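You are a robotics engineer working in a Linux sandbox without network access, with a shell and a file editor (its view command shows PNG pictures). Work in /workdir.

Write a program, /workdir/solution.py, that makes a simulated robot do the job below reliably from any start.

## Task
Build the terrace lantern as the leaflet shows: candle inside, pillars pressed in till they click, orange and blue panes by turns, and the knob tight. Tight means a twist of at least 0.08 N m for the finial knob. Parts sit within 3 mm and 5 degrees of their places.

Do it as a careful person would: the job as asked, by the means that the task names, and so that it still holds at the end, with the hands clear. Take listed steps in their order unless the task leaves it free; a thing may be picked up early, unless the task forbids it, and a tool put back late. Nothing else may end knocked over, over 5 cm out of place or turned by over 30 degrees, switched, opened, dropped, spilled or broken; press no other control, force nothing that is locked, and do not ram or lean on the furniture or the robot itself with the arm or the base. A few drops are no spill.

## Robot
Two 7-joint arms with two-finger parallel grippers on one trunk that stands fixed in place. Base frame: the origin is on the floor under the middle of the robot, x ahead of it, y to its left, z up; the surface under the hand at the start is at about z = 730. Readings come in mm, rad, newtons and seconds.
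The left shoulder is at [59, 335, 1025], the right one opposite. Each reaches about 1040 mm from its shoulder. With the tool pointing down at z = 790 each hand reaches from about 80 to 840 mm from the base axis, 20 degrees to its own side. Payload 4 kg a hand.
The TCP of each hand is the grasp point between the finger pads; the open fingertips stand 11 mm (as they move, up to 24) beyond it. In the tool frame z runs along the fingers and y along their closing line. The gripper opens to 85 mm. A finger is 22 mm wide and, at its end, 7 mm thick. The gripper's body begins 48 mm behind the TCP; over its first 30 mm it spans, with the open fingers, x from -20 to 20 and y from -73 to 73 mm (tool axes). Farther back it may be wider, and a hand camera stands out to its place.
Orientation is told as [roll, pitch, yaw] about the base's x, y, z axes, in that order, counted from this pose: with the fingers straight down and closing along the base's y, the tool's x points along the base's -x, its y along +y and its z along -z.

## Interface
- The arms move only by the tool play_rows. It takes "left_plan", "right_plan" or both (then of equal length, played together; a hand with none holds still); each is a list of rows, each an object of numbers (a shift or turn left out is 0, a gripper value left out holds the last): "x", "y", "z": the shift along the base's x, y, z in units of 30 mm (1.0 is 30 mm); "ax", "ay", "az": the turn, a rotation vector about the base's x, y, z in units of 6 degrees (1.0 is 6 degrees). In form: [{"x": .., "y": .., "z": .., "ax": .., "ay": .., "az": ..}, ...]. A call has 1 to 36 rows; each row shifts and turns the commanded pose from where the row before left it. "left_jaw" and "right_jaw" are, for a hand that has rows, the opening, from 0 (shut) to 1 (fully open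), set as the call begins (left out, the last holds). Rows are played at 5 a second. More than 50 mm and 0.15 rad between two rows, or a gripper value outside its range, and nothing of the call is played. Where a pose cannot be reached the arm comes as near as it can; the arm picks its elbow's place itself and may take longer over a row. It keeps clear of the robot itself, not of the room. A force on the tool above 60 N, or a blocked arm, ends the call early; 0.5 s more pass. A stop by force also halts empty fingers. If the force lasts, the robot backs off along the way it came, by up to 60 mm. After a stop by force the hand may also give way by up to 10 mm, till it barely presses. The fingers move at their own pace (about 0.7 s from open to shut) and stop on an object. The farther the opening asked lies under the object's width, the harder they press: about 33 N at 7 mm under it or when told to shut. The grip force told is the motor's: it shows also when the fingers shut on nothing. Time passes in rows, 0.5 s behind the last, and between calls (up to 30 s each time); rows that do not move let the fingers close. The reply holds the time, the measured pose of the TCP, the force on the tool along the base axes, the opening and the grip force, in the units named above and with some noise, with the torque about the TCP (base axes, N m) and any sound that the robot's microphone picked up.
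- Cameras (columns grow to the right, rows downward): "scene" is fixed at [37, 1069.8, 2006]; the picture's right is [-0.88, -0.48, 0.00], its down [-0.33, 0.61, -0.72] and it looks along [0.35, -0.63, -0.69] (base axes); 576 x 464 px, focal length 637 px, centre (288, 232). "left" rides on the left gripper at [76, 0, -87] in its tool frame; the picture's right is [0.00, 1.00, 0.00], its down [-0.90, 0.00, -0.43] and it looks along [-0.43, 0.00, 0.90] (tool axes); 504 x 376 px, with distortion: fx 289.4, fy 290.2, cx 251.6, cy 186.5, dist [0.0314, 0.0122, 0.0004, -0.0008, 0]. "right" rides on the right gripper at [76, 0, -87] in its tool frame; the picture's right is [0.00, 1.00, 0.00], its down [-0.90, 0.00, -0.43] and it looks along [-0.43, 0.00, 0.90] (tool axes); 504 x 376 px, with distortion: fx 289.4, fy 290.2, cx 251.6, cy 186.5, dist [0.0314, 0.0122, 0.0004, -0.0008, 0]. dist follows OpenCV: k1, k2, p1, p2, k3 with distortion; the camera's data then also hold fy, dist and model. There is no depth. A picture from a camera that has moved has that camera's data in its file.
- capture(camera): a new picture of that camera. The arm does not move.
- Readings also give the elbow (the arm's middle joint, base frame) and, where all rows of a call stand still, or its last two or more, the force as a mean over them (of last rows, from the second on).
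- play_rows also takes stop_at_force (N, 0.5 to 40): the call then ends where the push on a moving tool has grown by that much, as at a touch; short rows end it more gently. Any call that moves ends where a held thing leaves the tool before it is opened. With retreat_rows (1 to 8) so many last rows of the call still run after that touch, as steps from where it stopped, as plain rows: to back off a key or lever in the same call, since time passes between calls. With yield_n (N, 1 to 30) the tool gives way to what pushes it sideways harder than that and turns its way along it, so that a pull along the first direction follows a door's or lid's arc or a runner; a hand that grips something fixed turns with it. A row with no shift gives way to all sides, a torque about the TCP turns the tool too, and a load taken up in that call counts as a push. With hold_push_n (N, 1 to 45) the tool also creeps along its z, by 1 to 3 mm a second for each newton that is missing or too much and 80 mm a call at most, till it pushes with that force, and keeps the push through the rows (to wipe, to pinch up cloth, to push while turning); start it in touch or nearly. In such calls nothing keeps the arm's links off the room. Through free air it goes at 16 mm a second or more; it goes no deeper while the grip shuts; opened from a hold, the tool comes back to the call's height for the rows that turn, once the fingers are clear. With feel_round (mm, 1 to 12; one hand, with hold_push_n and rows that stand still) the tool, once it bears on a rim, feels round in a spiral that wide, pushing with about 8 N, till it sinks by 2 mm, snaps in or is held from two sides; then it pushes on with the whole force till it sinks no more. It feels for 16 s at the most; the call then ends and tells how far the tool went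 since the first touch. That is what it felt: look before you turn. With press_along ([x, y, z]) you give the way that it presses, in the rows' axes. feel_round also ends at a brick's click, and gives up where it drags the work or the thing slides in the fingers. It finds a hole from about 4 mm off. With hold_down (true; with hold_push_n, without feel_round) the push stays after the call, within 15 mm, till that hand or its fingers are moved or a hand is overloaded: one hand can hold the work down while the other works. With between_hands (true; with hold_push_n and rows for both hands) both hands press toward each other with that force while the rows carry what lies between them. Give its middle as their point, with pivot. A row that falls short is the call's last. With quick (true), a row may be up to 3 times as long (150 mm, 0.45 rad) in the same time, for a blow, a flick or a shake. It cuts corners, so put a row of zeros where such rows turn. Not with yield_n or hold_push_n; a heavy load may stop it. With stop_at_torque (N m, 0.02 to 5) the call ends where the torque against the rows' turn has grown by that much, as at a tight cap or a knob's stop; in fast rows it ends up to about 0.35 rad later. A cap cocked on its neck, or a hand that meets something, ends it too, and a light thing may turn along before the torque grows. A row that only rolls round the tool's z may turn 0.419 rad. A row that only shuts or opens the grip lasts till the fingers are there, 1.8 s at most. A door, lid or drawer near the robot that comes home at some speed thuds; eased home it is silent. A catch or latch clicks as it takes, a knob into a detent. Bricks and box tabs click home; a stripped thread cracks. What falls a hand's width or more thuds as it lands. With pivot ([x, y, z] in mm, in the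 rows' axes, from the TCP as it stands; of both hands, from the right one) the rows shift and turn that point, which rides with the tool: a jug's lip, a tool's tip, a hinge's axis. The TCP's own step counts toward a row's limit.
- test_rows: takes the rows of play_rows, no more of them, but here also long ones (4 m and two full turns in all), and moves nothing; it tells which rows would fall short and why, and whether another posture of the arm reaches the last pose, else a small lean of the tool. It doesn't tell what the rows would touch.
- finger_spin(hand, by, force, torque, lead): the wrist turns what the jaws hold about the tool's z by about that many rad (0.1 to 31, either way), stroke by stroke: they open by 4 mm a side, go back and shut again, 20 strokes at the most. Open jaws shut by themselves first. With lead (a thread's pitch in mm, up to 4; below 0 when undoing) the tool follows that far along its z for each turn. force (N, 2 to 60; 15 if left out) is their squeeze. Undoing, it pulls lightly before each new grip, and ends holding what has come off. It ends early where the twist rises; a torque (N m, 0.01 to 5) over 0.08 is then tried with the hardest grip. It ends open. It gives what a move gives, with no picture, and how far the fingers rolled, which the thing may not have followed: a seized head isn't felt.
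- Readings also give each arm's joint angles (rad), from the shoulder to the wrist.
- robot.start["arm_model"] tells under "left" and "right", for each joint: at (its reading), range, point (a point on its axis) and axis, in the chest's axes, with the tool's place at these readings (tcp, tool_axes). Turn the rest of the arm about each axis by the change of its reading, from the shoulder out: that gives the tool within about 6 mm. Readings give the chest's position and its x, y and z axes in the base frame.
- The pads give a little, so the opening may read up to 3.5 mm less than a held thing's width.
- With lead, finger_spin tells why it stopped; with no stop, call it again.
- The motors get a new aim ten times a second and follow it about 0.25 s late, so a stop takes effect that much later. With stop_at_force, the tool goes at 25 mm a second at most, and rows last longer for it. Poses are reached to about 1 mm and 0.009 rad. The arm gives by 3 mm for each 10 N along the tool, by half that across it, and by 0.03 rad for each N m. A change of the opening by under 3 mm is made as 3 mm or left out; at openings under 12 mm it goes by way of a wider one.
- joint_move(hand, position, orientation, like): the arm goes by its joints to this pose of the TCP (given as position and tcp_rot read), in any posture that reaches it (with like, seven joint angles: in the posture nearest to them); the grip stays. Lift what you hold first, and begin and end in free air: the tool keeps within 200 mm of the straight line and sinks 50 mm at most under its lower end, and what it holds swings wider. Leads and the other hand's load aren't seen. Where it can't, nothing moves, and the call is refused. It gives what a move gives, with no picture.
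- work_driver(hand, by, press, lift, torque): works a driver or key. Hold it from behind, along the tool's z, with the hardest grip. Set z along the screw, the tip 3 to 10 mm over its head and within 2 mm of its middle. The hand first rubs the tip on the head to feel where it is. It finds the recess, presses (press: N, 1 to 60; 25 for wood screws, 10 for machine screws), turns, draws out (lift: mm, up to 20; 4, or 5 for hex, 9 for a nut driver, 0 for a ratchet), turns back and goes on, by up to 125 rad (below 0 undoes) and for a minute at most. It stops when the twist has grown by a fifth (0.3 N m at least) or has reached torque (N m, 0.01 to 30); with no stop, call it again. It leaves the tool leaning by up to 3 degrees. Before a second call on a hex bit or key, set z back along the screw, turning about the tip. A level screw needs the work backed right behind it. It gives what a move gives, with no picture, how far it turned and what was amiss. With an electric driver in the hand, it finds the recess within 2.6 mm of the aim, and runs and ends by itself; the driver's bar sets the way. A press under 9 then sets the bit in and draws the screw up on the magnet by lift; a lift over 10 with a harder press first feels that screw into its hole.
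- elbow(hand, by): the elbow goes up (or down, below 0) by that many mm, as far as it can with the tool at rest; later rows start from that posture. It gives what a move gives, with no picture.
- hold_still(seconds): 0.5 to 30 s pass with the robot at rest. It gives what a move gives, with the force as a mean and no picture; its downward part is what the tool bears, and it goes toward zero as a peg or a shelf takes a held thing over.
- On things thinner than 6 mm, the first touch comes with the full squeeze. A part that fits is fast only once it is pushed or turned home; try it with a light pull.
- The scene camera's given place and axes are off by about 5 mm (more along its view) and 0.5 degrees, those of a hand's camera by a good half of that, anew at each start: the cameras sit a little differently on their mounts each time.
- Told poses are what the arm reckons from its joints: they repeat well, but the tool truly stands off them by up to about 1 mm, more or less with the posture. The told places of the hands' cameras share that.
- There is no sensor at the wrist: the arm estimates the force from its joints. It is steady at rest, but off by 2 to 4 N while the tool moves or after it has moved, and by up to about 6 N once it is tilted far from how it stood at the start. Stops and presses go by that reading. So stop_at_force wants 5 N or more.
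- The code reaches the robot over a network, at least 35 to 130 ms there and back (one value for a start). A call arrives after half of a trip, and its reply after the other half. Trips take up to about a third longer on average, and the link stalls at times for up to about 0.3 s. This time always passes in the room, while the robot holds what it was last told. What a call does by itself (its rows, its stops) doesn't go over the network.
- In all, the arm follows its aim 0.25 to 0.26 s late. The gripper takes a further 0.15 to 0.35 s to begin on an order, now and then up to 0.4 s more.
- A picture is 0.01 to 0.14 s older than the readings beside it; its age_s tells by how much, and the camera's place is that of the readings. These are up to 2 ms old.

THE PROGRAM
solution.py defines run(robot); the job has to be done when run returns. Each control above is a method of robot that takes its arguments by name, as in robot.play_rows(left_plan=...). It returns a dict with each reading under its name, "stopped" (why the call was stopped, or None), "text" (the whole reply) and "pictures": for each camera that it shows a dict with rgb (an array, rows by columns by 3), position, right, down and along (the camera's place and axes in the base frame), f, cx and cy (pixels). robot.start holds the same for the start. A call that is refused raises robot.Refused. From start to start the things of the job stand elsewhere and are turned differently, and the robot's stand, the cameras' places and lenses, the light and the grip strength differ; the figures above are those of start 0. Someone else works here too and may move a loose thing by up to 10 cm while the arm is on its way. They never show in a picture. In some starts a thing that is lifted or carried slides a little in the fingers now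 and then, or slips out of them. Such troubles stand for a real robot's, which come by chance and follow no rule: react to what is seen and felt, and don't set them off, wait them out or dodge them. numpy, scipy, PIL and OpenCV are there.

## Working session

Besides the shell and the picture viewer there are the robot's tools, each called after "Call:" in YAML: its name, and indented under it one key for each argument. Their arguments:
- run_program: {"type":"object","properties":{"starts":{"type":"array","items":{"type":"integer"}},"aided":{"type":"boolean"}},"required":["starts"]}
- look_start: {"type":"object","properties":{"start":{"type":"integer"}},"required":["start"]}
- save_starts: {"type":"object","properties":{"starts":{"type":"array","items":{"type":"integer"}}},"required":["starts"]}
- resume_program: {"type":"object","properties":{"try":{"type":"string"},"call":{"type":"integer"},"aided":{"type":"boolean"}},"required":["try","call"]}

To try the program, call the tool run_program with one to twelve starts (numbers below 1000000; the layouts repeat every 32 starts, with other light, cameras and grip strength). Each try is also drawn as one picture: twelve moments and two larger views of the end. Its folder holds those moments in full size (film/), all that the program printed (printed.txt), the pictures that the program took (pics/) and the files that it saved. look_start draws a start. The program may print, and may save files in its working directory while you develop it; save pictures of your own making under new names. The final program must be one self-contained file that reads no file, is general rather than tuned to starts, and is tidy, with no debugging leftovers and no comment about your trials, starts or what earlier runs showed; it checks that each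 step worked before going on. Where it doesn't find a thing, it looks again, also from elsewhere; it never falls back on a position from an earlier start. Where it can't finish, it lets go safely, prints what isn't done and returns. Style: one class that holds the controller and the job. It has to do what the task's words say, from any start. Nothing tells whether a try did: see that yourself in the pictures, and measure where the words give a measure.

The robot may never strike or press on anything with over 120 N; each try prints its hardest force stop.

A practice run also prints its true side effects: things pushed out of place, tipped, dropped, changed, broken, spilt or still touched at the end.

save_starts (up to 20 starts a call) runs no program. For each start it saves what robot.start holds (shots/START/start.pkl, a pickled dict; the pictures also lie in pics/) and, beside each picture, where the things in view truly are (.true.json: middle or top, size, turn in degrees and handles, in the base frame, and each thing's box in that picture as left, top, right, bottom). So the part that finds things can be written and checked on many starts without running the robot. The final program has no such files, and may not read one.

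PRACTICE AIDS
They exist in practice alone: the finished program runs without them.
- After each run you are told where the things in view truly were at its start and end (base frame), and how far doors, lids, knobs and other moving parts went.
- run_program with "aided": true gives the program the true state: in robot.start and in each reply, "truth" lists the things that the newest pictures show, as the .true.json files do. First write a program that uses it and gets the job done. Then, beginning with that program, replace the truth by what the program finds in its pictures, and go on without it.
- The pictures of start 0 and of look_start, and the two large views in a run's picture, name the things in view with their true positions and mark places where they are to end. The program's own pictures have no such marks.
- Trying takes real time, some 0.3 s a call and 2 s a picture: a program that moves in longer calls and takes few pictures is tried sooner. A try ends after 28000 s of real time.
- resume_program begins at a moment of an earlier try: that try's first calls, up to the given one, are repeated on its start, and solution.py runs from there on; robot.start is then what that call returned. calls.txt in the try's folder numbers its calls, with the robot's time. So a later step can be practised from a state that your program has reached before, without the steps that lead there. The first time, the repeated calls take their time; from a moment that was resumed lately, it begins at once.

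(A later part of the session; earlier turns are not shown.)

```bash
cd /workdir/dev && wc -l q*.py log.py && cat q0.py q1.py
```

```text
  198 q0.py
  139 q1.py
  242 q2.py
  156 q3.py
  418 q4.py
   70 log.py
 1223 total
"""Builds the terrace lantern in the leaflet's order: cup, candle, pillars, panes, roof, cowl, knob.

Lengths are in mm, angles in degrees, places in the robot's base frame.
"""
from collections import namedtuple
from contextlib import suppress
from itertools import permutations, product
from types import SimpleNamespace

import cv2
import numpy as np
from scipy.ndimage import map_coordinates
from scipy.optimize import least_squares
from scipy.spatial import ConvexHull, cKDTree
from scipy.spatial.transform import Rotation

HANDS = ("left", "right")
X, Y, UP = np.eye(3)
STILL = np.zeros(6)
BOARD = 745.0                           # height of the work board's top
RING, APOTHEM, RIM = 58.0, 50.2, 765.0  # the base: radius of its sockets and of its slots, height of their rim
UPPER_ARM, FOREARM, WRIST, REACH = 421.0, 314.0, 309.5, 722.0
CAMERA, GAZE = np.array([76.0, 0.0, -87.0]), np.array([-0.43, 0.0, 0.903])  # the hand camera in the tool frame


def turn(axis, degrees):
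    return Rotation.from_rotvec(np.radians(degrees) * axis).as_matrix()


def heading(degrees):
    return np.array([np.cos(np.radians(degrees)), np.sin(np.radians(degrees)), 0.0])


def bearing(vector):
    return np.degrees(np.arctan2(vector[1], vector[0]))


def wrap(degrees, period=360):
    return (degrees + period / 2) % period - period / 2


def at(point, z):
    return np.array([point[0], point[1], z], float)


def apart(one, other):
    return np.hypot(one[0] - other[0], one[1] - other[1])


def frame(yaw, tilt):
    """Axes whose z is tilted towards `yaw` and whose y is level."""
    ahead, (cos, sin, _) = heading(yaw), heading(tilt)
    return np.array([cos * ahead - sin * UP, heading(yaw + 90), sin * ahead + cos * UP]).T


def tool(yaw, lean):
    """Tool axes with the camera towards `yaw` and the fingers leaning that way."""
    return frame(yaw, -lean) * [1, -1, -1]


def rings(*levels, sides=24):
    """Corners of a convex body made of (radius, height) rings round the z axis."""
    return np.array([radius * heading(360 * (k + 0.5) / sides) + z * UP for radius, z in levels for k in range(sides)])


def slab(x, y, z):
    return np.array(list(product((-x, x), (-y, y), (-z, z))), float)


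PILLAR = [rings((4.2, -39.5), (4.2, 31), sides=12), rings((5, 31), (5, 51.5), sides=12),
          rings((2.8, -51.5), (2.8, -39.5), sides=12)]
PANE, PANE_TOP = [slab(1.5, 23, 52)], [slab(1.5, 23, 0.3) + 51.7 * UP]

# A rack: the kinds of part that it holds, what shows of one, their seats, and its wooden frame.
Rack = namedtuple("Rack", "kinds shown seats wood")
RACKS = {
    "pillar rack": Rack(["pillar"], rings((4.4, -34), (4.8, 51.5), sides=12),
                        [x * X + y * Y for x in (-30, 30) for y in (-60, 0, 60)],
                        [slab(12, 85, 10) + x * X - 44.5 * UP for x in (-30, 30)]),
    "pane rack": Rack(["orange pane", "blue pane"], slab(1.5, 23, 42) + 10 * UP,
                      [x * X for x in range(-95, 96, 38)], [slab(118, 33, 12) - 40 * UP]),
}
FILLED = {kind: [rack.shown + seat for seat in rack.seats] for kind, rack in RACKS.items()}

# The kit: colour, convex pieces about the middle, period of the turn about z (0 if round), and the ways in which
# a thing may rest, as (height of the middle, tilt): upright, propped on the board's edge, or on its side.
KIT = {
    "base": ("dark", [rings((69, -10), (69, -6), (63, 10), sides=6)], 60, [(755, 0)]),
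    "pillar rack": ("brass", FILLED["pillar rack"], 180, [(799.5, 0)]),
    "pane rack": ("glass", FILLED["pane rack"], 180, [(797, 0)]),
    "cup": ("brass", [rings((20, -11), (20, 11))], 0, [(756, 0), (751, 38)]),
    "candle": ("wax", [rings((15, -25), (15, 25))], 0, [(770, 0), (760, 90)]),
    "pillar": ("brass", PILLAR, 0, [(750, 90)]),
    "orange pane": ("orange", PANE, 180, [(746.5, 90)]),
    "blue pane": ("blue", PANE, 180, [(746.5, 90)]),
    "roof": ("dark", [rings((69.3, -41), (69.3, -32.5), (16, 2), sides=6), rings((14, 2), (14, 22.5)),
                      rings((3, 22.5), (3, 41), sides=8)], 60, [(786, 0)]),
    "cowl": ("copper", [rings((22, -4.5), (22, -1), (6.5, 4.5))], 0, [(749.5, 0), (746, 35)]),
    "knob": ("brass", [rings((7, -6.2), (12, -2.2), (12, 8.2), (3, 16.2)), rings((6.8, -16.2), (6.8, -6.2))], 0,
             [(757, 90)]),
}
REDDISH = {"brass", "orange", "copper"}

# A grip: the part's width, the opening before it, the gripped point's height over the part's middle and its
# distance from the pad's two lowest edges, the best lean, the hand's yaws about the part (None if free), how far the
# fingertips may feel on for the board, how far above its seat the part is let go, and what the hand's camera sees.
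Grip = namedtuple("Grip", "width opening height inset lean yaws feel drop shown", defaults=(None, 0, 0, None))
PANE_GRIPS = [Grip(3, 22, 39, 10, 28, (90, 270), shown=PANE_TOP), Grip(46, 60, 50.5, 5.5, 25, (0, 180), drop=12)]
GRIPS = {
    "cup": [Grip(39, 58, 4.5, 7, 20)],
    "candle": [Grip(30, 50, 13, 8, 20)],
    "pillar": [Grip(9.6, 30, 30, 10, 20)],
    "orange pane": PANE_GRIPS,
    "blue pane": PANE_GRIPS,
    "roof": [Grip(28, 48, 15, 7.5, 20)],
    "cowl": [Grip(43.5, 52, 2.6, 6, 12, feel=4)],
    "knob": [Grip(23.6, 42, 3, 8, 50)],
}
FLAT_GRIPS = [Grip(46, 55, height, 1.3, 0, feel=4) for height in (-5, -22, -38)]
FALLEN_GRIPS = {
    "candle": [Grip(30, 42, height, 8, 0) for height in (-8, -16)],
    "pillar": [Grip(8.6, 20, height, 4, 0, feel=4) for height in (-8, -22, -34)],
    "orange pane": FLAT_GRIPS,
    "blue pane": FLAT_GRIPS,
}

# A seat: height of the seated part's middle, and how much higher at least the part stands when it has missed the seat.
SEATS = {"cup": (760, 3.5), "candle": (778, 18), "pillar": (804, 12), "orange pane": (801, 16), "blue pane": (801, 16),
         "roof": (888, 5), "cowl": (915.3, 16), "knob": (942, 3)}


def model(kind, place, yaw=0.0, tilt=0.0):
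    """A thing of the kit; a tilted one leans its top towards `yaw`. `slack` tells what a fit may change."""
    colour, pieces, period, _ = KIT[kind]
    slack = np.array([30, 30, 0, 40 * bool(period or tilt), 7 * (0 < tilt < 60)])
    return SimpleNamespace(kind=kind, colour=colour, pieces=pieces, period=period, place=place, yaw=yaw, tilt=tilt,
                           slack=slack, rim=0.0, score=0.0, laid=False, failed=())


def seated(kind, place, yaw=0.0):
    """A part as it stands in the lantern."""
    height, rim = SEATS[kind]
    return altered(model(kind, at(place, height), yaw), rim=rim)


def fallen(part):
    return part.kind in FALLEN_GRIPS and part.tilt > 60


def reverse(part):
    """A lying part end for end."""
    return altered(part, yaw=part.yaw + 180, tilt=180 - part.tilt)


def others(parts, part):
    return [other for other in parts if other is not part]


def altered(part, **changes):
    return SimpleNamespace(**{**vars(part), **changes})


def placed(part, points):
    return part.place + points @ frame(part.yaw, part.tilt).T


def corners(part):
    return placed(part, np.vstack(part.pieces))


class Trouble(Exception):
    """A step did not work, but may be tried again."""


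class Stuck(Trouble):
    """The arm's joints do not let the hand go on."""


class Defeat(Exception):
    """The job cannot be finished."""


class Lantern:
    def __init__(self, robot):
        self.robot = robot
        self.state = robot.start
        self.hand = "left"
        self.aims = {hand: self.pose(hand) for hand in HANDS}
        arms = self.state["arm_model"]
        self.shoulders = {hand: np.add(self.state["chest position"], arms[hand]["point"][1]) for hand in HANDS}
        self.roll_signs = {hand: np.sign(np.dot(arms[hand]["axis"][6], arms[hand]["tool_axes"][2])) for hand in HANDS}
        self.mounts = {hand: np.zeros(6) for hand in HANDS}
        self.postures = {}  # each arm's joint angles as it faces the base
        self.bases = {}     # the base, as each hand finds it
        self.wood = {}      # the board's colour, as each camera shows it
        self.loose = []     # parts still to be fitted
        self.fixed = []     # the base, the racks and the parts fitted
        self.clicked = False

    # ------------------------------------------------------------------ moving

    def pose(self, hand=None):
        hand = hand or self.hand
        axes = Rotation.from_euler("xyz", self.state[hand + "_tcp_rot"]).as_matrix() * [-1, 1, -1]
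        return np.array(self.state[hand + "_position"], float), axes

    @property
    def aim(self):
        return self.aims[self.hand]

    @property
    def gap(self):
        return self.state[self.hand + "_finger_gap"]

    def play(self, steps, opening=None, touching=False, **options):
        """Plays steps (shift, rotation vector in rad) and keeps track of the commanded pose. True if all of them ran."""
        if opening is not None:
            options[self.hand + "_jaw"] = float(np.clip(opening / 85, 0, 1))
        for first in range(0, len(steps), 36):
            chunk = np.array(steps[first:first + 36])
            rows = np.c_[chunk[:, :3] / 30, np.degrees(chunk[:, 3:]) / 6].tolist()
            plan = [dict(zip(("x", "y", "z", "ax", "ay", "az"), row)) for row in rows]
            self.state = self.robot.play_rows(**{self.hand + "_plan": plan}, **options)
            self.clicked |= "heard: snap" in self.state["text"]
            place, axes = self.aim
            for step in chunk:
                place, axes = place + step[:3], Rotation.from_rotvec(step[3:]).as_matrix() @ axes
            now, now_axes = self.aims[self.hand] = self.pose()
            if any(words in str(self.state["stopped"]) for words in ("left the tool", "passed its limit")):
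                raise Trouble(self.state["stopped"])
            if self.state["stopped"] or "out of reach" in self.state["text"] or "feel_round" in options:
                return False
            if not touching:
                share = 0.2 if np.linalg.norm(now - place) < 1.8 else 1.0
                error = Rotation.from_matrix(now_axes @ axes.T).as_rotvec()
                place, axes = place + share * (now - place), Rotation.from_rotvec(share * error).as_matrix() @ axes
            self.aims[self.hand] = place, axes
        return True

    @staticmethod
    def steps(start, end, stride=40.0):
        shift = end[0] - start[0]
        angle = Rotation.from_matrix(end[1] @ start[1].T).as_rotvec()
        count = int(max(1, np.ceil(np.linalg.norm(shift) / stride), np.ceil(np.linalg.norm(angle) / 0.13)))
        return [np.r_[shift, angle] / count] * count

    def go(self, place, axes=None, stride=40.0, **options):
        return self.play(self.steps(self.aim, (place, self.aim[1] if axes is None else axes), stride), **options)

    def move(self, *poses, stride=40.0, **options):
        """Goes through free air by way of these poses, and makes sure that the hand has come to the last one."""
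        legs = zip((self.aim,) + poses, poses)
        self.play([step for start, end in legs for step in self.steps(start, end, stride)] + [STILL], **options)
        for _ in range(3):
            place, axes = self.pose()
            if np.linalg.norm(place - poses[-1][0]) < 2.5 and np.abs(axes - poses[-1][1]).max() < 0.03:
                return
            self.go(*poses[-1], stride=20)
        raise Stuck("the hand does not get to its place")

    def rise(self, height, stride=40.0, **options):
        place = self.aim[0]
        if place[2] < height - 1:
            self.go(at(place, height), stride=stride, **options)

    def travel(self, place, axes, hang=28.0, **options):
        """Goes to a pose over the top of everything, with a load that hangs so far under the TCP."""
        height = self.ceiling(hang)
        (here, facing), over = self.aim, (at(place, max(place[2], height)), axes)
        try:
            self.move(*[(at(here, height), facing)] * int(here[2] < height - 1), over, **options)
        except Stuck:
            self.unwind(axes, hang)
            self.move(over, **options)
        if place[2] < height:
            self.move((place, axes), **options)

    def unwind(self, axes, hang):
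        """Takes the hand to free air and turns the arm's joints back to their plain posture there."""
        place = at(self.shoulders[self.hand] * [0, 0.8, 0] + 540 * X, self.ceiling(hang) + 70)
        self.rise(place[2] - 60, stride=25)
        self.go(place, stride=25)
        angles = Rotation.from_matrix(axes * [-1, 1, -1]).as_euler("xyz")
        try:
            self.state = self.robot.joint_move(hand=self.hand, position=place.tolist(), orientation=angles.tolist(),
                                               like=self.postures[self.hand])
        except self.robot.Refused as refusal:
            raise Trouble("the arm cannot be turned back") from refusal
        self.aims[self.hand] = self.pose()

    def lower(self, height, force=5.0, stride=4.0):
        """Feels its way down to a height. True if it touches something first."""
        return not self.go(at(self.aim[0], height), stride=stride, stop_at_force=force)

    def grasp(self, opening):
        self.play([STILL], opening, touching=True)

    def roll(self, degrees):
        count = int(np.ceil(abs(degrees) / 23))
        self.play([np.r_[0, 0, 0, self.aim[1][:, 2] * np.radians(degrees / count)]] * count + [STILL])

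    def flip(self):
        """Rolls the hand by half a turn, the way on which the last joint has room."""
        self.roll(-180 * self.roll_signs[self.hand] * (np.sign(self.state[self.hand + "_joint angles"][6]) or 1))

    def unflip(self):
        """Rolls the hand back if its camera hangs under it."""
        axes = self.aim[1]
        if axes[2, 0] < -0.4:
            self.flip()

    def swing(self, centre, degrees, stride, **options):
        """Turns the hand about the upright line through a point."""
        count = int(np.ceil(abs(degrees) / stride))
        path = [centre + turn(UP, angle) @ (self.aim[0] - centre) for angle in np.linspace(0, degrees, count + 1)]
        return self.play([np.r_[step, np.radians(degrees / count) * UP] for step in np.diff(path, axis=0)], **options)

    def park(self):
        self.rise(self.ceiling(40))
        self.go(np.array([430, 400 if self.hand == "left" else -400, 1010]), tool(0, 15), opening=85)

    def use(self, hand):
        if hand != self.hand:
            self.park()
            self.hand = hand
        if abs(self.state[hand + "_joint angles"][4]) > 1.9 and hand in self.postures:
            self.unwind(tool(0, 25), 28)

    def face(self, target, spot):
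        """Brings the hand to where a target stands at `spot` in the tool frame, as upright as it can reach."""
        yaw = bearing(target - self.shoulders[self.hand])
        for lean in range(25, 62, 3):
            axes = tool(yaw, lean)
            place = target - axes @ spot
            if np.linalg.norm(self.arm(self.hand, place, axes)) < REACH - 7:
                break
        self.travel(place, axes, opening=85)
```

```bash
cd /workdir/dev && cat q2.py
```

```text
    # ------------------------------------------------------------------ seeing

    @staticmethod
    def body(opening):
        """The hand as balls (x, y, z, radius) in the tool frame."""
        tip, side = Lantern.fingertip(opening), opening / 2
        finger = [(x, side + 4, tip - z, 5.5) for x in (-6, 6) for z in (5.5, 13, 21)]
        finger += [(0, side + 8, tip - 32, 13), (0, side + 12, tip - 46, 16), (0, 40 + opening / 7, -60, 22), (0, 18, -72, 26)]
        balls = finger + [(x, -y, z, r) for x, y, z, r in finger]
        balls += [(0, 0, z, 43) for z in range(-105, -320, -35)]
        return np.array(balls + [(82, 0, -100, 30), (55, 25, -155, 30), (55, -25, -155, 30)], float)

    @staticmethod
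    def fingertip(opening):
        """How far the fingertips stand beyond the TCP."""
        return np.interp(opening, [0, 24, 40, 46, 60, 85], [24, 23.6, 22.2, 21.3, 18.6, 11])

    def see(self):
        return self.develop(self.hand, self.robot.capture(camera=self.hand)["pictures"][self.hand], self.pose(), self.gap)

    def develop(self, hand, shot, pose, opening):
        """Turns a picture into maps of the kit's colours, which are judged against the board's wood."""
        lens = np.array([[shot["f"], 0, shot["cx"]], [0, shot.get("fy", shot["f"]), shot["cy"]], [0, 0, 1]])
        bend = np.array(shot.get("dist", np.zeros(5)), float)
        rgb = cv2.GaussianBlur(cv2.undistort(shot["rgb"].astype(np.float32), lens, bend), (0, 0), 0.6)
        free = cv2.undistort(np.ones(rgb.shape[:2], np.float32), lens, bend)
        red, green, blue = (rgb[::3, ::3] + 1).reshape(-1, 3).T
        woody = (red > 1.08 * green) & (red < 1.5 * green) & (blue > 0.5 * green) & (blue < 0.88 * green) & (green > 80)
        if woody.mean() > 0.08 or hand not in self.wood:
            sample = np.c_[red, green, blue][woody] if woody.any() else np.array([[185, 150, 105]])
            self.wood[hand] = np.median(sample[sample[:, 1] >= np.percentile(sample[:, 1], 30)], axis=0)
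        logs = np.log((rgb + 3) / (self.wood[hand] + 2)).astype(np.float32)
        light = logs[..., 1]
        warm, cool = logs[..., 0] - light, logs[..., 2] - light
        hue = warm + 0.12 * cool

        def ramp(value, low, high):
            return np.clip((value - low) / (high - low), 0, 1)

        maps = {
            "brass": ramp(cool, -0.08, -0.4) * ramp(hue, 0.23, 0.16),
            "orange": ramp(cool, 0, -0.15) * ramp(hue, 0.06, 0.16) * ramp(light, -1.3, -1),
            "copper": ramp(hue, 0.08, 0.3) * ramp(cool, -0.75, -0.5),
            "blue": np.maximum(ramp(cool, 0.3, 0.6), 0.7 * ramp(cool, 0.08, 0.25) * ramp(warm, -0.36, -0.26) * ramp(light, -1, -0.8)),
            "wax": ramp(cool, 0.04, 0.17) * ramp(warm, -0.36, -0.26) * ramp(light, -0.6, -0.35),
            "dark": ramp(np.exp(logs[..., 0]), 0.7, 0.4) * ramp(cool, -0.25, -0.1) * ramp(cool, 0.55, 0.4),
            "light": np.exp(light),
        }
        maps["glass"] = np.maximum(maps["orange"], maps["blue"])
        left, _, right = np.linalg.svd(np.c_[shot["right"], shot["down"], shot["along"]])
        view = SimpleNamespace(hand=hand, lens=lens, axes=left @ right, place=np.array(shot["position"], float), maps=maps)
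        sphere = np.vstack([rings((1, 0), sides=12) @ turn(axis, 90) for axis in np.eye(3)])
        for *centre, radius in self.body(opening)[:20]:
            ball = centre + (radius + 2.5) * sphere
            ball[:, 1] = np.clip(ball[:, 1], *np.sort(np.sign(centre[1]) * np.array([opening / 2, 99])))
            pixels = self.project(self.projection(view), pose[0] + ball @ pose[1].T)
            cv2.fillConvexPoly(free, cv2.convexHull(np.round(pixels).astype(np.int32)), 0)
        view.free = (free > 0.99).astype(np.float32)
        return view

    def projection(self, view, mount=None):
        mount = self.mounts[view.hand] if mount is None else mount
        axes = view.axes @ Rotation.from_rotvec(mount[3:]).as_matrix()
        return view.lens @ axes.T @ np.c_[np.eye(3), -(view.place + view.axes @ mount[:3])]

    @staticmethod
    def project(matrix, points):
        seen = points @ matrix[:, :3].T + matrix[:, 3]
        return seen[..., :2] / np.maximum(seen[..., 2:], 1.0)

    @staticmethod
    def sample(image, pixels):
        return map_coordinates(image, [pixels[..., 1], pixels[..., 0]], order=1, mode="constant")

    def outline(self, matrix, pieces, spacing):
        """Points of convex pieces that lie on their common silhouette, with its outward normals in the picture."""
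        flats = [self.project(matrix, piece).astype(np.float32) for piece in pieces]
        orders = [cv2.convexHull(flat, returnPoints=False)[:, 0] for flat in flats]
        points, normals = [], []
        for piece, flat, order in zip(pieces, flats, orders):
            loop = np.r_[order, order[0]]
            sides = np.diff(flat[loop], axis=0)
            ends = np.r_[0, np.cumsum(np.linalg.norm(sides, axis=1) + 1e-6)]
            marks = np.linspace(0, ends[-1], int(np.clip(ends[-1] / spacing, 16, 160)), endpoint=False) + 0.01
            side = np.minimum(np.searchsorted(ends, marks) - 1, len(sides) - 1)
            length = np.diff(ends)[side, None]
            share = (marks - ends[side])[:, None] / length
            mine = piece[loop[side]] * (1 - share) + piece[loop[side + 1]] * share
            outward = sides[side] @ np.array([[0, -1], [1, 0]]) / length
            keep = np.ones(len(mine), bool)
            for other, other_order in zip(flats, orders):
                if other is not flat:
                    probes = (self.project(matrix, mine) + 2 * outward).tolist()
                    keep &= [cv2.pointPolygonTest(other[other_order], probe, False) < 0 for probe in probes]
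            points.append(mine[keep])
            normals.append(outward[keep])
        return np.vstack(points), np.vstack(normals)

    def edges(self, view, part, span):
        """Where the part's colour ends near its expected outline: points, normals, offsets in pixels, strengths."""
        matrix = self.projection(view)
        points, normals = self.outline(matrix, [placed(part, piece) for piece in part.pieces], 2.5)
        offsets = np.arange(-span - 2, span + 2.1, 0.5)
        pixels = self.project(matrix, points)[:, None] + offsets[:, None] * normals[:, None]
        profile = self.sample(view.maps[part.colour], pixels)
        total = np.cumsum(np.c_[np.zeros(len(profile)), profile], axis=1)
        drop = (total[:, 4:-5] - total[:, :-9] - total[:, 9:] + total[:, 5:-4]) / 4
        best = np.argmax(drop * (1 - 0.5 * (offsets[4:-4] / span) ** 2), axis=1)
        window = np.maximum(drop, 0) ** 4 * (np.abs(np.arange(drop.shape[1]) - best[:, None]) <= 3) + 1e-12
        seen = self.sample(view.free, pixels).min(axis=1) > 0.99
        strength = np.clip(drop[np.arange(len(drop)), best], 0, 1)
        return SimpleNamespace(matrix=matrix, points=points[seen], normals=normals[seen], share=seen.mean(),
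                               offset=(window @ offsets[4:-4] / window.sum(axis=1))[seen], strength=strength[seen])

    def fit(self, guess, views, spans=(12, 8, 5, 3, 2.5), share=0.4):
        """Moves a part till its outline lies on its colour's edges. Its score tells how much of the outline does."""
        part, moved, swell = altered(guess), np.zeros(5), 0.0
        prior = (np.r_[part.slack, 0.3] + 1e-6) ** -2.0
        for span in spans:
            rows, offsets, weights = [], [], []
            for view in views:
                edge = self.edges(view, part, span)
                pixels, arms = self.project(edge.matrix, edge.points), np.radians(edge.points - part.place)
                ways = X, Y, UP, np.cross(UP, arms), np.cross(heading(part.yaw + 90), arms)
                shifts = [(self.project(edge.matrix, edge.points + 1e-3 * way) - pixels) * 1e3 for way in ways]
                rows.append(np.c_[np.sum(shifts * edge.normals[None], axis=2).T, np.ones(len(arms))])
                offsets.append(edge.offset)
                weights.append(edge.strength ** 2)
            rows, offsets, weights = np.vstack(rows), np.concatenate(offsets), np.concatenate(weights)
            misfit = offsets - swell
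            for width in (span / 2, span / 4, 0.4 + span / 10):
                weighted = rows.T * weights / (1 + (misfit / width) ** 2)
                step = np.linalg.solve(weighted @ rows + np.diag(prior), weighted @ offsets - prior * np.r_[moved, 0])
                misfit = offsets - rows @ step
            moved, swell = moved + step[:5] * (part.slack > 0), step[5]
            part.place, part.yaw, part.tilt = guess.place + moved[:3], guess.yaw + moved[3], guess.tilt + moved[4]
        scores = []
        for view in views:
            edge = self.edges(view, part, 2.5)
            hits = np.minimum(edge.strength / 0.35, 1) * (np.abs(edge.offset - np.clip(swell, -1, 1)) < 1.3)
            scores += [hits.mean()] if edge.share > share else []
        part.score = np.mean(sorted(scores)[-2:]) if scores else 0.0
        return part

    def without(self, view, kind):
        """A view with the known parts blanked out that could be taken for a kind of part."""
        colour, free = KIT[kind][0], view.free.copy()
        for part in self.loose + self.fixed:
            if part.kind not in RACKS and (part.colour == colour or {part.colour, colour} <= REDDISH):
                for piece in part.pieces:
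                    hull = cv2.convexHull(np.round(self.project(self.projection(view), placed(part, piece))).astype(np.int32))
                    cv2.polylines(cv2.fillConvexPoly(free, hull, 0), [hull], True, 0, 2)
        return altered(view, free=free)

    def search(self, kind, views):
        """The places at which a kind of thing shows in these views, best first."""
        colour, pieces, period, rests = KIT[kind]
        corner, cell, size = np.array([440.0, -480.0]), 3.0, (190, 350)
        layers = [(np.dstack([view.maps[colour] * view.free, view.free]), self.projection(view)) for view in views]
        probes = np.vstack([piece.mean(0) + share * (piece - piece.mean(0))[np.linspace(0, len(piece) - 1, count, dtype=int)]
                            for piece in pieces for share, count in ((0.75, 4 + 8 // len(pieces)), (0.3, 2))])
        width = max(np.ptp(np.vstack(pieces)[:, 1]), 16)
        found = []
        for height, tilt in rests:
            yaws = range(0, 360, 15) if tilt == 90 else [180] if tilt else range(0, period or 1, 10)
            covers = []
            for yaw in yaws:
                total = np.zeros((*size[::-1], 2), np.float32)
                for point, (layer, matrix) in product(placed(model(kind, at(corner, height), yaw, tilt), probes), layers):
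                    grid = np.c_[np.r_[cell * X, 0], np.r_[cell * Y, 0], np.r_[point, 1]]
                    total += cv2.warpPerspective(layer, matrix @ grid, size, flags=cv2.INTER_LINEAR | cv2.WARP_INVERSE_MAP)
                cover = total[..., 0] / (total[..., 1] + len(probes) / 4)
                covers.append(cv2.GaussianBlur(cover, (0, 0), 0.8) - cv2.GaussianBlur(cover, (0, 0), 0.7 * width / cell))
            cover, best_yaw = np.max(covers, axis=0), np.argmax(covers, axis=0)
            for _ in range(8 if width < 50 else 4):
                _, peak, _, (column, row) = cv2.minMaxLoc(cover)
                cv2.circle(cover, (column, row), int(max(18, 0.6 * width) / cell), 0, -1)
                for yaw in yaws[best_yaw[row, column]] + np.array([0, 180] if tilt == 90 else [0]):
                    if peak > 0.1:
                        found.append(self.fit(model(kind, at(corner + cell * np.array([column, row]), height), yaw, tilt), views))
        return self.ranked(found)

    @staticmethod
    def ranked(parts):
        """The believable ones of some fits, best first."""
        believable = (part for part in parts if part.score > 0.55 and not (part.slack[4] and part.tilt < 15))
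        return sorted(believable, key=lambda part: -part.score)

    def unpack(self, rack, views):
        """The parts that stand in a rack."""
        kinds, shown, seats, _ = RACKS[rack.kind]

        def shows(part):
            top = placed(part, shown[shown[:, 2] > 0] * [0, 0.5, 1])
            return sum(self.sample(view.maps[part.colour] * view.free, self.project(self.projection(view), top)).sum() for view in views)

        parts = [max((model(kind, placed(rack, seat), rack.yaw) for kind in kinds), key=shows) for seat in seats]
        return [self.fit(altered(part, pieces=[shown]), views, (3,)) for part in parts]

    @staticmethod
    def sockets(base):
        return np.array([at(base.place + RING * heading(base.yaw + 30 + 60 * k), RIM) for k in range(6)])

    def spot_sockets(self, view, base, span):
        """Pixels of the base's six sockets, each a dark hole in a lighter ring, and how plainly they show."""
        matrix, light = self.projection(view), view.maps["light"]
        circle = rings((1, 0))
        floor = np.median(self.sample(light, self.project(matrix, at(base.place, 749) + 32 * circle)))
        light = np.minimum(light / (floor + 1e-3), 1.3)
        pixels, plainness = [], []
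        for socket in self.sockets(base):
            best = self.project(matrix, socket)
            ring, *hole = (self.project(matrix, socket + radius * circle) - best for radius in (4.9, 3.0, 1.5))
            for stride, count in ((0.5, 2 * span), (0.1, 5)):
                tries = best + stride * np.mgrid[-count:count + 1, -count:count + 1].reshape(2, -1, 1).transpose(1, 2, 0)
                contrast = self.sample(light, tries + ring).mean(1) - self.sample(light, tries + np.vstack(hole)).mean(1)
                best = tries[contrast.argmax(), 0]
            pixels.append(best)
            plainness.append(contrast.max() * (self.sample(view.free, best + ring).min() > 0.99))
        return np.array(pixels), np.array(plainness)

    def calibrate(self, base, views):
        """Finds how the camera sits on its hand, and where the base stands, from the sockets in several views."""
        def moved(change):
            return altered(base, place=base.place + at(change, 0), yaw=base.yaw + change[2])

        def misfit(unknown):
            sockets = self.sockets(moved(unknown[6:]))
            errors = [(self.project(self.projection(view, unknown[:6]), sockets) - pixels) * (plain[:, None] > 0.12)
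                      for view, (pixels, plain) in zip(views, spots)]
            return np.r_[np.ravel(errors), unknown[:6] / [6, 6, 12, 0.02, 0.02, 0.02]]

        unknown = np.r_[self.mounts[self.hand], 0, 0, 0]
        for _ in range(2):
            spots = [self.spot_sockets(view, self.fit(base, [view]), 3) for view in views]
            result = least_squares(misfit, unknown, loss="soft_l1", x_scale="jac")
            unknown = result.x
            self.mounts[self.hand] = unknown[:6]
        if np.median(np.abs(result.fun)) > 0.8:
            raise Trouble("the base's sockets do not show plainly")
        return moved(unknown[6:])
```

```bash
cd /workdir/dev && cat q3.py
```

```text
    # ------------------------------------------------------------------ planning

    def ceiling(self, hang, scene=None):
        """The height at which the TCP carries a load over everything."""
        return max((corners(part)[:, 2].max() for part in scene or self.loose + self.fixed), default=860) + 10 + hang

    @staticmethod
    def obstacles(parts):
        """Points on the surfaces of parts; the base is open in its middle."""
        mixes = np.array([(i, j, 16 - i - j) for i in range(17) for j in range(17 - i)]) / 16
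        clouds = []
        for part in parts:
            points = np.vstack([(mixes @ piece[ConvexHull(piece).simplices]).reshape(-1, 3) for piece in part.pieces])
            points = points[np.unique(np.round(points / 3), axis=0, return_index=True)[1]]
            clouds.append(placed(part, points[np.hypot(*points[:, :2].T) > 47] if part.kind == "base" else points))
        return cKDTree(np.vstack(clouds))

    def arm(self, hand, place, axes):
        """From the shoulder to the wrist."""
        return place - WRIST * axes[:, 2] - self.shoulders[hand]

    def strain(self, hand, place, yaw, lean, height, balls, obstacles):
        """How awkward a pose is, with the way up from it to a height; infinite if the hand cannot take it."""
        axes = tool(yaw, lean)
        arm = self.arm(hand, place, axes)
        spans = np.linalg.norm([arm, arm + max(height - place[2], 0) * UP], axis=1)
        twist = abs(wrap(yaw - bearing(arm)))
        if spans.min() < 290 or spans.max() > REACH or twist > (160 if lean < -25 else 125) or (lean < -25 and twist < 100):
            return np.inf
        centres = place + balls[:, :3] @ axes.T
        floor = np.where(balls[:, 3] > 14, centres[:, 2] - BOARD, np.inf)
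        room = np.min(np.minimum(obstacles.query(centres, distance_upper_bound=60)[0], floor) - balls[:, 3])
        if room < 1:
            return np.inf
        droop = np.degrees(np.arccos((FOREARM ** 2 + spans[0] ** 2 - UPPER_ARM ** 2) / (2 * FOREARM * spans[0])))
        forearm = frame(bearing(arm), droop - np.degrees(np.arcsin(arm[2] / spans[0])))[:, 0]
        bend = np.degrees(np.arccos(np.clip(forearm @ axes[:, 2], -1, 1)))
        return (0.3 * max(spans.max() - 695, 0) + 0.5 * max(22 - bend, 0) + max(bend - 95, 0) + 2 * max(8 - room, 0)
                + 0.05 * (abs(twist - 135) if lean < -25 else twist))

    @staticmethod
    def hold(plan, part, yaw, lean):
        """The pose in which the hand holds a part by the plan's grip."""
        axes = tool(yaw, lean)
        return placed(part, plan.grip.height * UP) - axes @ plan.held, axes

    def plan(self, part, goal, scene, hands=HANDS):
        """The easiest way to bring a part to a goal with one hand and grip, or None."""
        best, obstacles = None, self.obstacles(others(scene, part))
        for hand, grip in product(hands, (FALLEN_GRIPS if fallen(part) else GRIPS)[part.kind]):
            balls = self.body(grip.opening)
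            held = np.array([grip.inset - 11, 0, self.fingertip(grip.width) - grip.inset])
            hang = max(28, (1 if fallen(part) else 2) * np.vstack(part.pieces)[:, 2].max() + np.linalg.norm(held))
            way = SimpleNamespace(hand=hand, part=part, goal=goal, grip=grip, held=held, hang=hang, onward=None)
            height, known = self.ceiling(hang, scene), {}

            def strain(thing, yaw, lean):
                key = id(thing), round(wrap(yaw)), round(lean)
                if key not in known:
                    place = self.hold(way, thing, yaw, lean)[0] + grip.drop * bool(thing.rim) * UP
                    known[key] = self.strain(hand, place, yaw, lean, height, balls, obstacles)
                return known[key]

            sides = grip.yaws or ((0, 180) if part.tilt else range(0, 360, 15))
            for side, lean in product(sides, (0, 6, 12, 16, 20, 25, 30, 35, 40, 45, 50, 55)):
                yaw, last_lean = part.yaw + side, lean + (part.tilt - goal.tilt) * heading(side)[0]
                if not (-105 < last_lean < 125 if fallen(part) else -4 < last_lean < 51 or -46 < last_lean < -34):
                    continue
                first = strain(part, yaw, lean) + 4 * (hand != self.hand) + 25 * bool(grip.drop)
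                first += 0.5 * abs(lean - grip.lean if goal.rim or fallen(part) else last_lean - 8)
                first += 15 * sum(hand == tried and abs(wrap(yaw - angle)) < 20 for tried, angle in part.failed)
                for last_yaw in goal.yaw + side + np.arange(0, 360, 360 if goal.tilt or fallen(part) else goal.period or 15):
                    cost, least = first + 0.03 * abs(wrap(last_yaw - yaw, 180)), best.cost if best else np.inf
                    if cost < least and cost + strain(goal, last_yaw, last_lean) < least:
                        best = altered(way, cost=cost + strain(goal, last_yaw, last_lean), side=side, lean=lean,
                                       last=(last_yaw, last_lean))
        return best

    @staticmethod
    def easiest(plans):
        return min(filter(None, plans), key=lambda plan: plan.cost, default=None)

    def direct(self, part, goal, scene):
        """A plan that brings a part straight to its seat, or None. A propped part cannot be gripped well enough for that."""
        return None if 0 < part.tilt < 60 else self.plan(part, goal, scene)

    def stopover(self, part, goal, now, then):
        """A plan that lays a part on a free place of the board from which it can then be brought to its goal, or None."""
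        (height, tilt), then = KIT[part.kind][3][0], others(then, part)
        obstacles = self.obstacles(others(now, part) + then)
        middle = self.bases["left"].place
        spots = [at(middle + [x, y, 0], BOARD + 10) for x in range(-125, 61, 15) for y in range(-165, 286, 15)]
        rooms = obstacles.query(spots)[0] - np.ptp(np.vstack(part.pieces)[:, 0]) / 2
        merit = np.minimum(rooms, 30) - 0.03 * np.array([apart(spot, part.place) + spot[0] for spot in spots])
        tried = []
        for index in np.argsort(-merit):
            if rooms[index] < 12 or len(tried) == 8 or any(apart(spots[index], spot) < 40 for spot in tried):
                continue
            tried.append(spots[index])
            onward = [self.plan(altered(model(part.kind, at(spots[index], height), yaw, tilt), laid=True), goal, then)
                      for yaw in (range(90, 271, 30) if tilt else [part.yaw])]
            for way in sorted(filter(None, onward), key=lambda way: way.cost):
                plan = self.plan(part, way.part, now)
                if plan:
                    return plan
        return None

    def relay(self, part, goal, scene):
        """A plan in which one hand takes a fallen part up and holds it upright for the other hand, or None."""
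        plans, place = [], at(self.bases["left"].place * [1, 0, 0] - 80 * X, 965)
        scene, ends = others(scene, part), [part] + [reverse(part)] * ("pane" in part.kind)
        for (giver, taker), yaw, end in product(permutations(HANDS), (60, 80, 40), ends):
            offered = model(part.kind, place, -yaw if giver == "left" else yaw)
            offered.slack[2] = 4
            plan = self.plan(end, offered, scene, [giver])
            if plan:
                tcp, axes = self.hold(plan, offered, *plan.last)
                ball = rings((0.7, -0.7), (1, 0), (0.7, 0.7), sides=8)
                pieces = [(centre + radius * ball) @ axes.T for *centre, radius in self.body(plan.grip.width)]
                plan.onward = self.plan(offered, goal, scene + [altered(offered, place=tcp, yaw=0, pieces=pieces)], [taker])
                if plan.onward:
                    plans.append(altered(plan, cost=plan.cost + plan.onward.cost))
        return self.easiest(plans)

    def early_move(self, goal, before):
        """A plan that fetches a part from where the parts to be fitted before it would bar the way, or None."""
        part = next(part for part in self.loose if part.kind == goal.kind)
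        if part.laid:
            return None
        then = [other for other in self.loose if all(other.kind != step.kind for step in before)] + self.fixed + before
        plan = self.direct(part, goal, then) or self.stopover(part, goal, then, then)
        return None if plan and plan.cost < 18 else self.stopover(part, goal, self.loose + self.fixed, then)

    def next_move(self, goals):
        """A plan that brings a part to the first of the goals that are left, or a step nearer to it."""
        goal, scene = goals[0], self.loose + self.fixed
        parts = [part for part in self.loose if part.kind == goal.kind]
        plan = None
        if sum(step.kind == "pillar" for step in goals) == 6 and goal.kind == "pillar":
            plan = self.early_move(goals[-2], goals[:-2]) or self.early_move(goals[-1], goals[:-1])
        plan = plan or self.easiest(self.relay(part, goal, scene) for part in parts if fallen(part))
        plan = plan or self.easiest(self.direct(part, goal, scene) for part in parts if not fallen(part))
        if not plan and goal.kind in ("cup", "candle", "roof", "cowl", "knob") and not fallen(parts[0]):
            plan = self.stopover(parts[0], goal, scene, scene)
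        if not plan:
            raise Defeat(f"there is no clear way to bring the {goal.kind}")
        return plan

    def stroke(self, knob):
        """Hand, lean and first and last yaw of the longest stroke with which the knob can be turned."""
        for half, lean, hand in product((60, 45, 30), range(15, 41, 5), sorted(HANDS, key=lambda hand: hand != self.hand)):
            middle = bearing(knob.place - self.shoulders[hand])
            if np.linalg.norm(self.arm(hand, knob.place + 45 * UP, tool(middle + half, lean))) < REACH - 5 and lean <= 85 - half:
                return hand, lean, middle + half, middle - half
        raise Defeat("the knob is out of reach")
```

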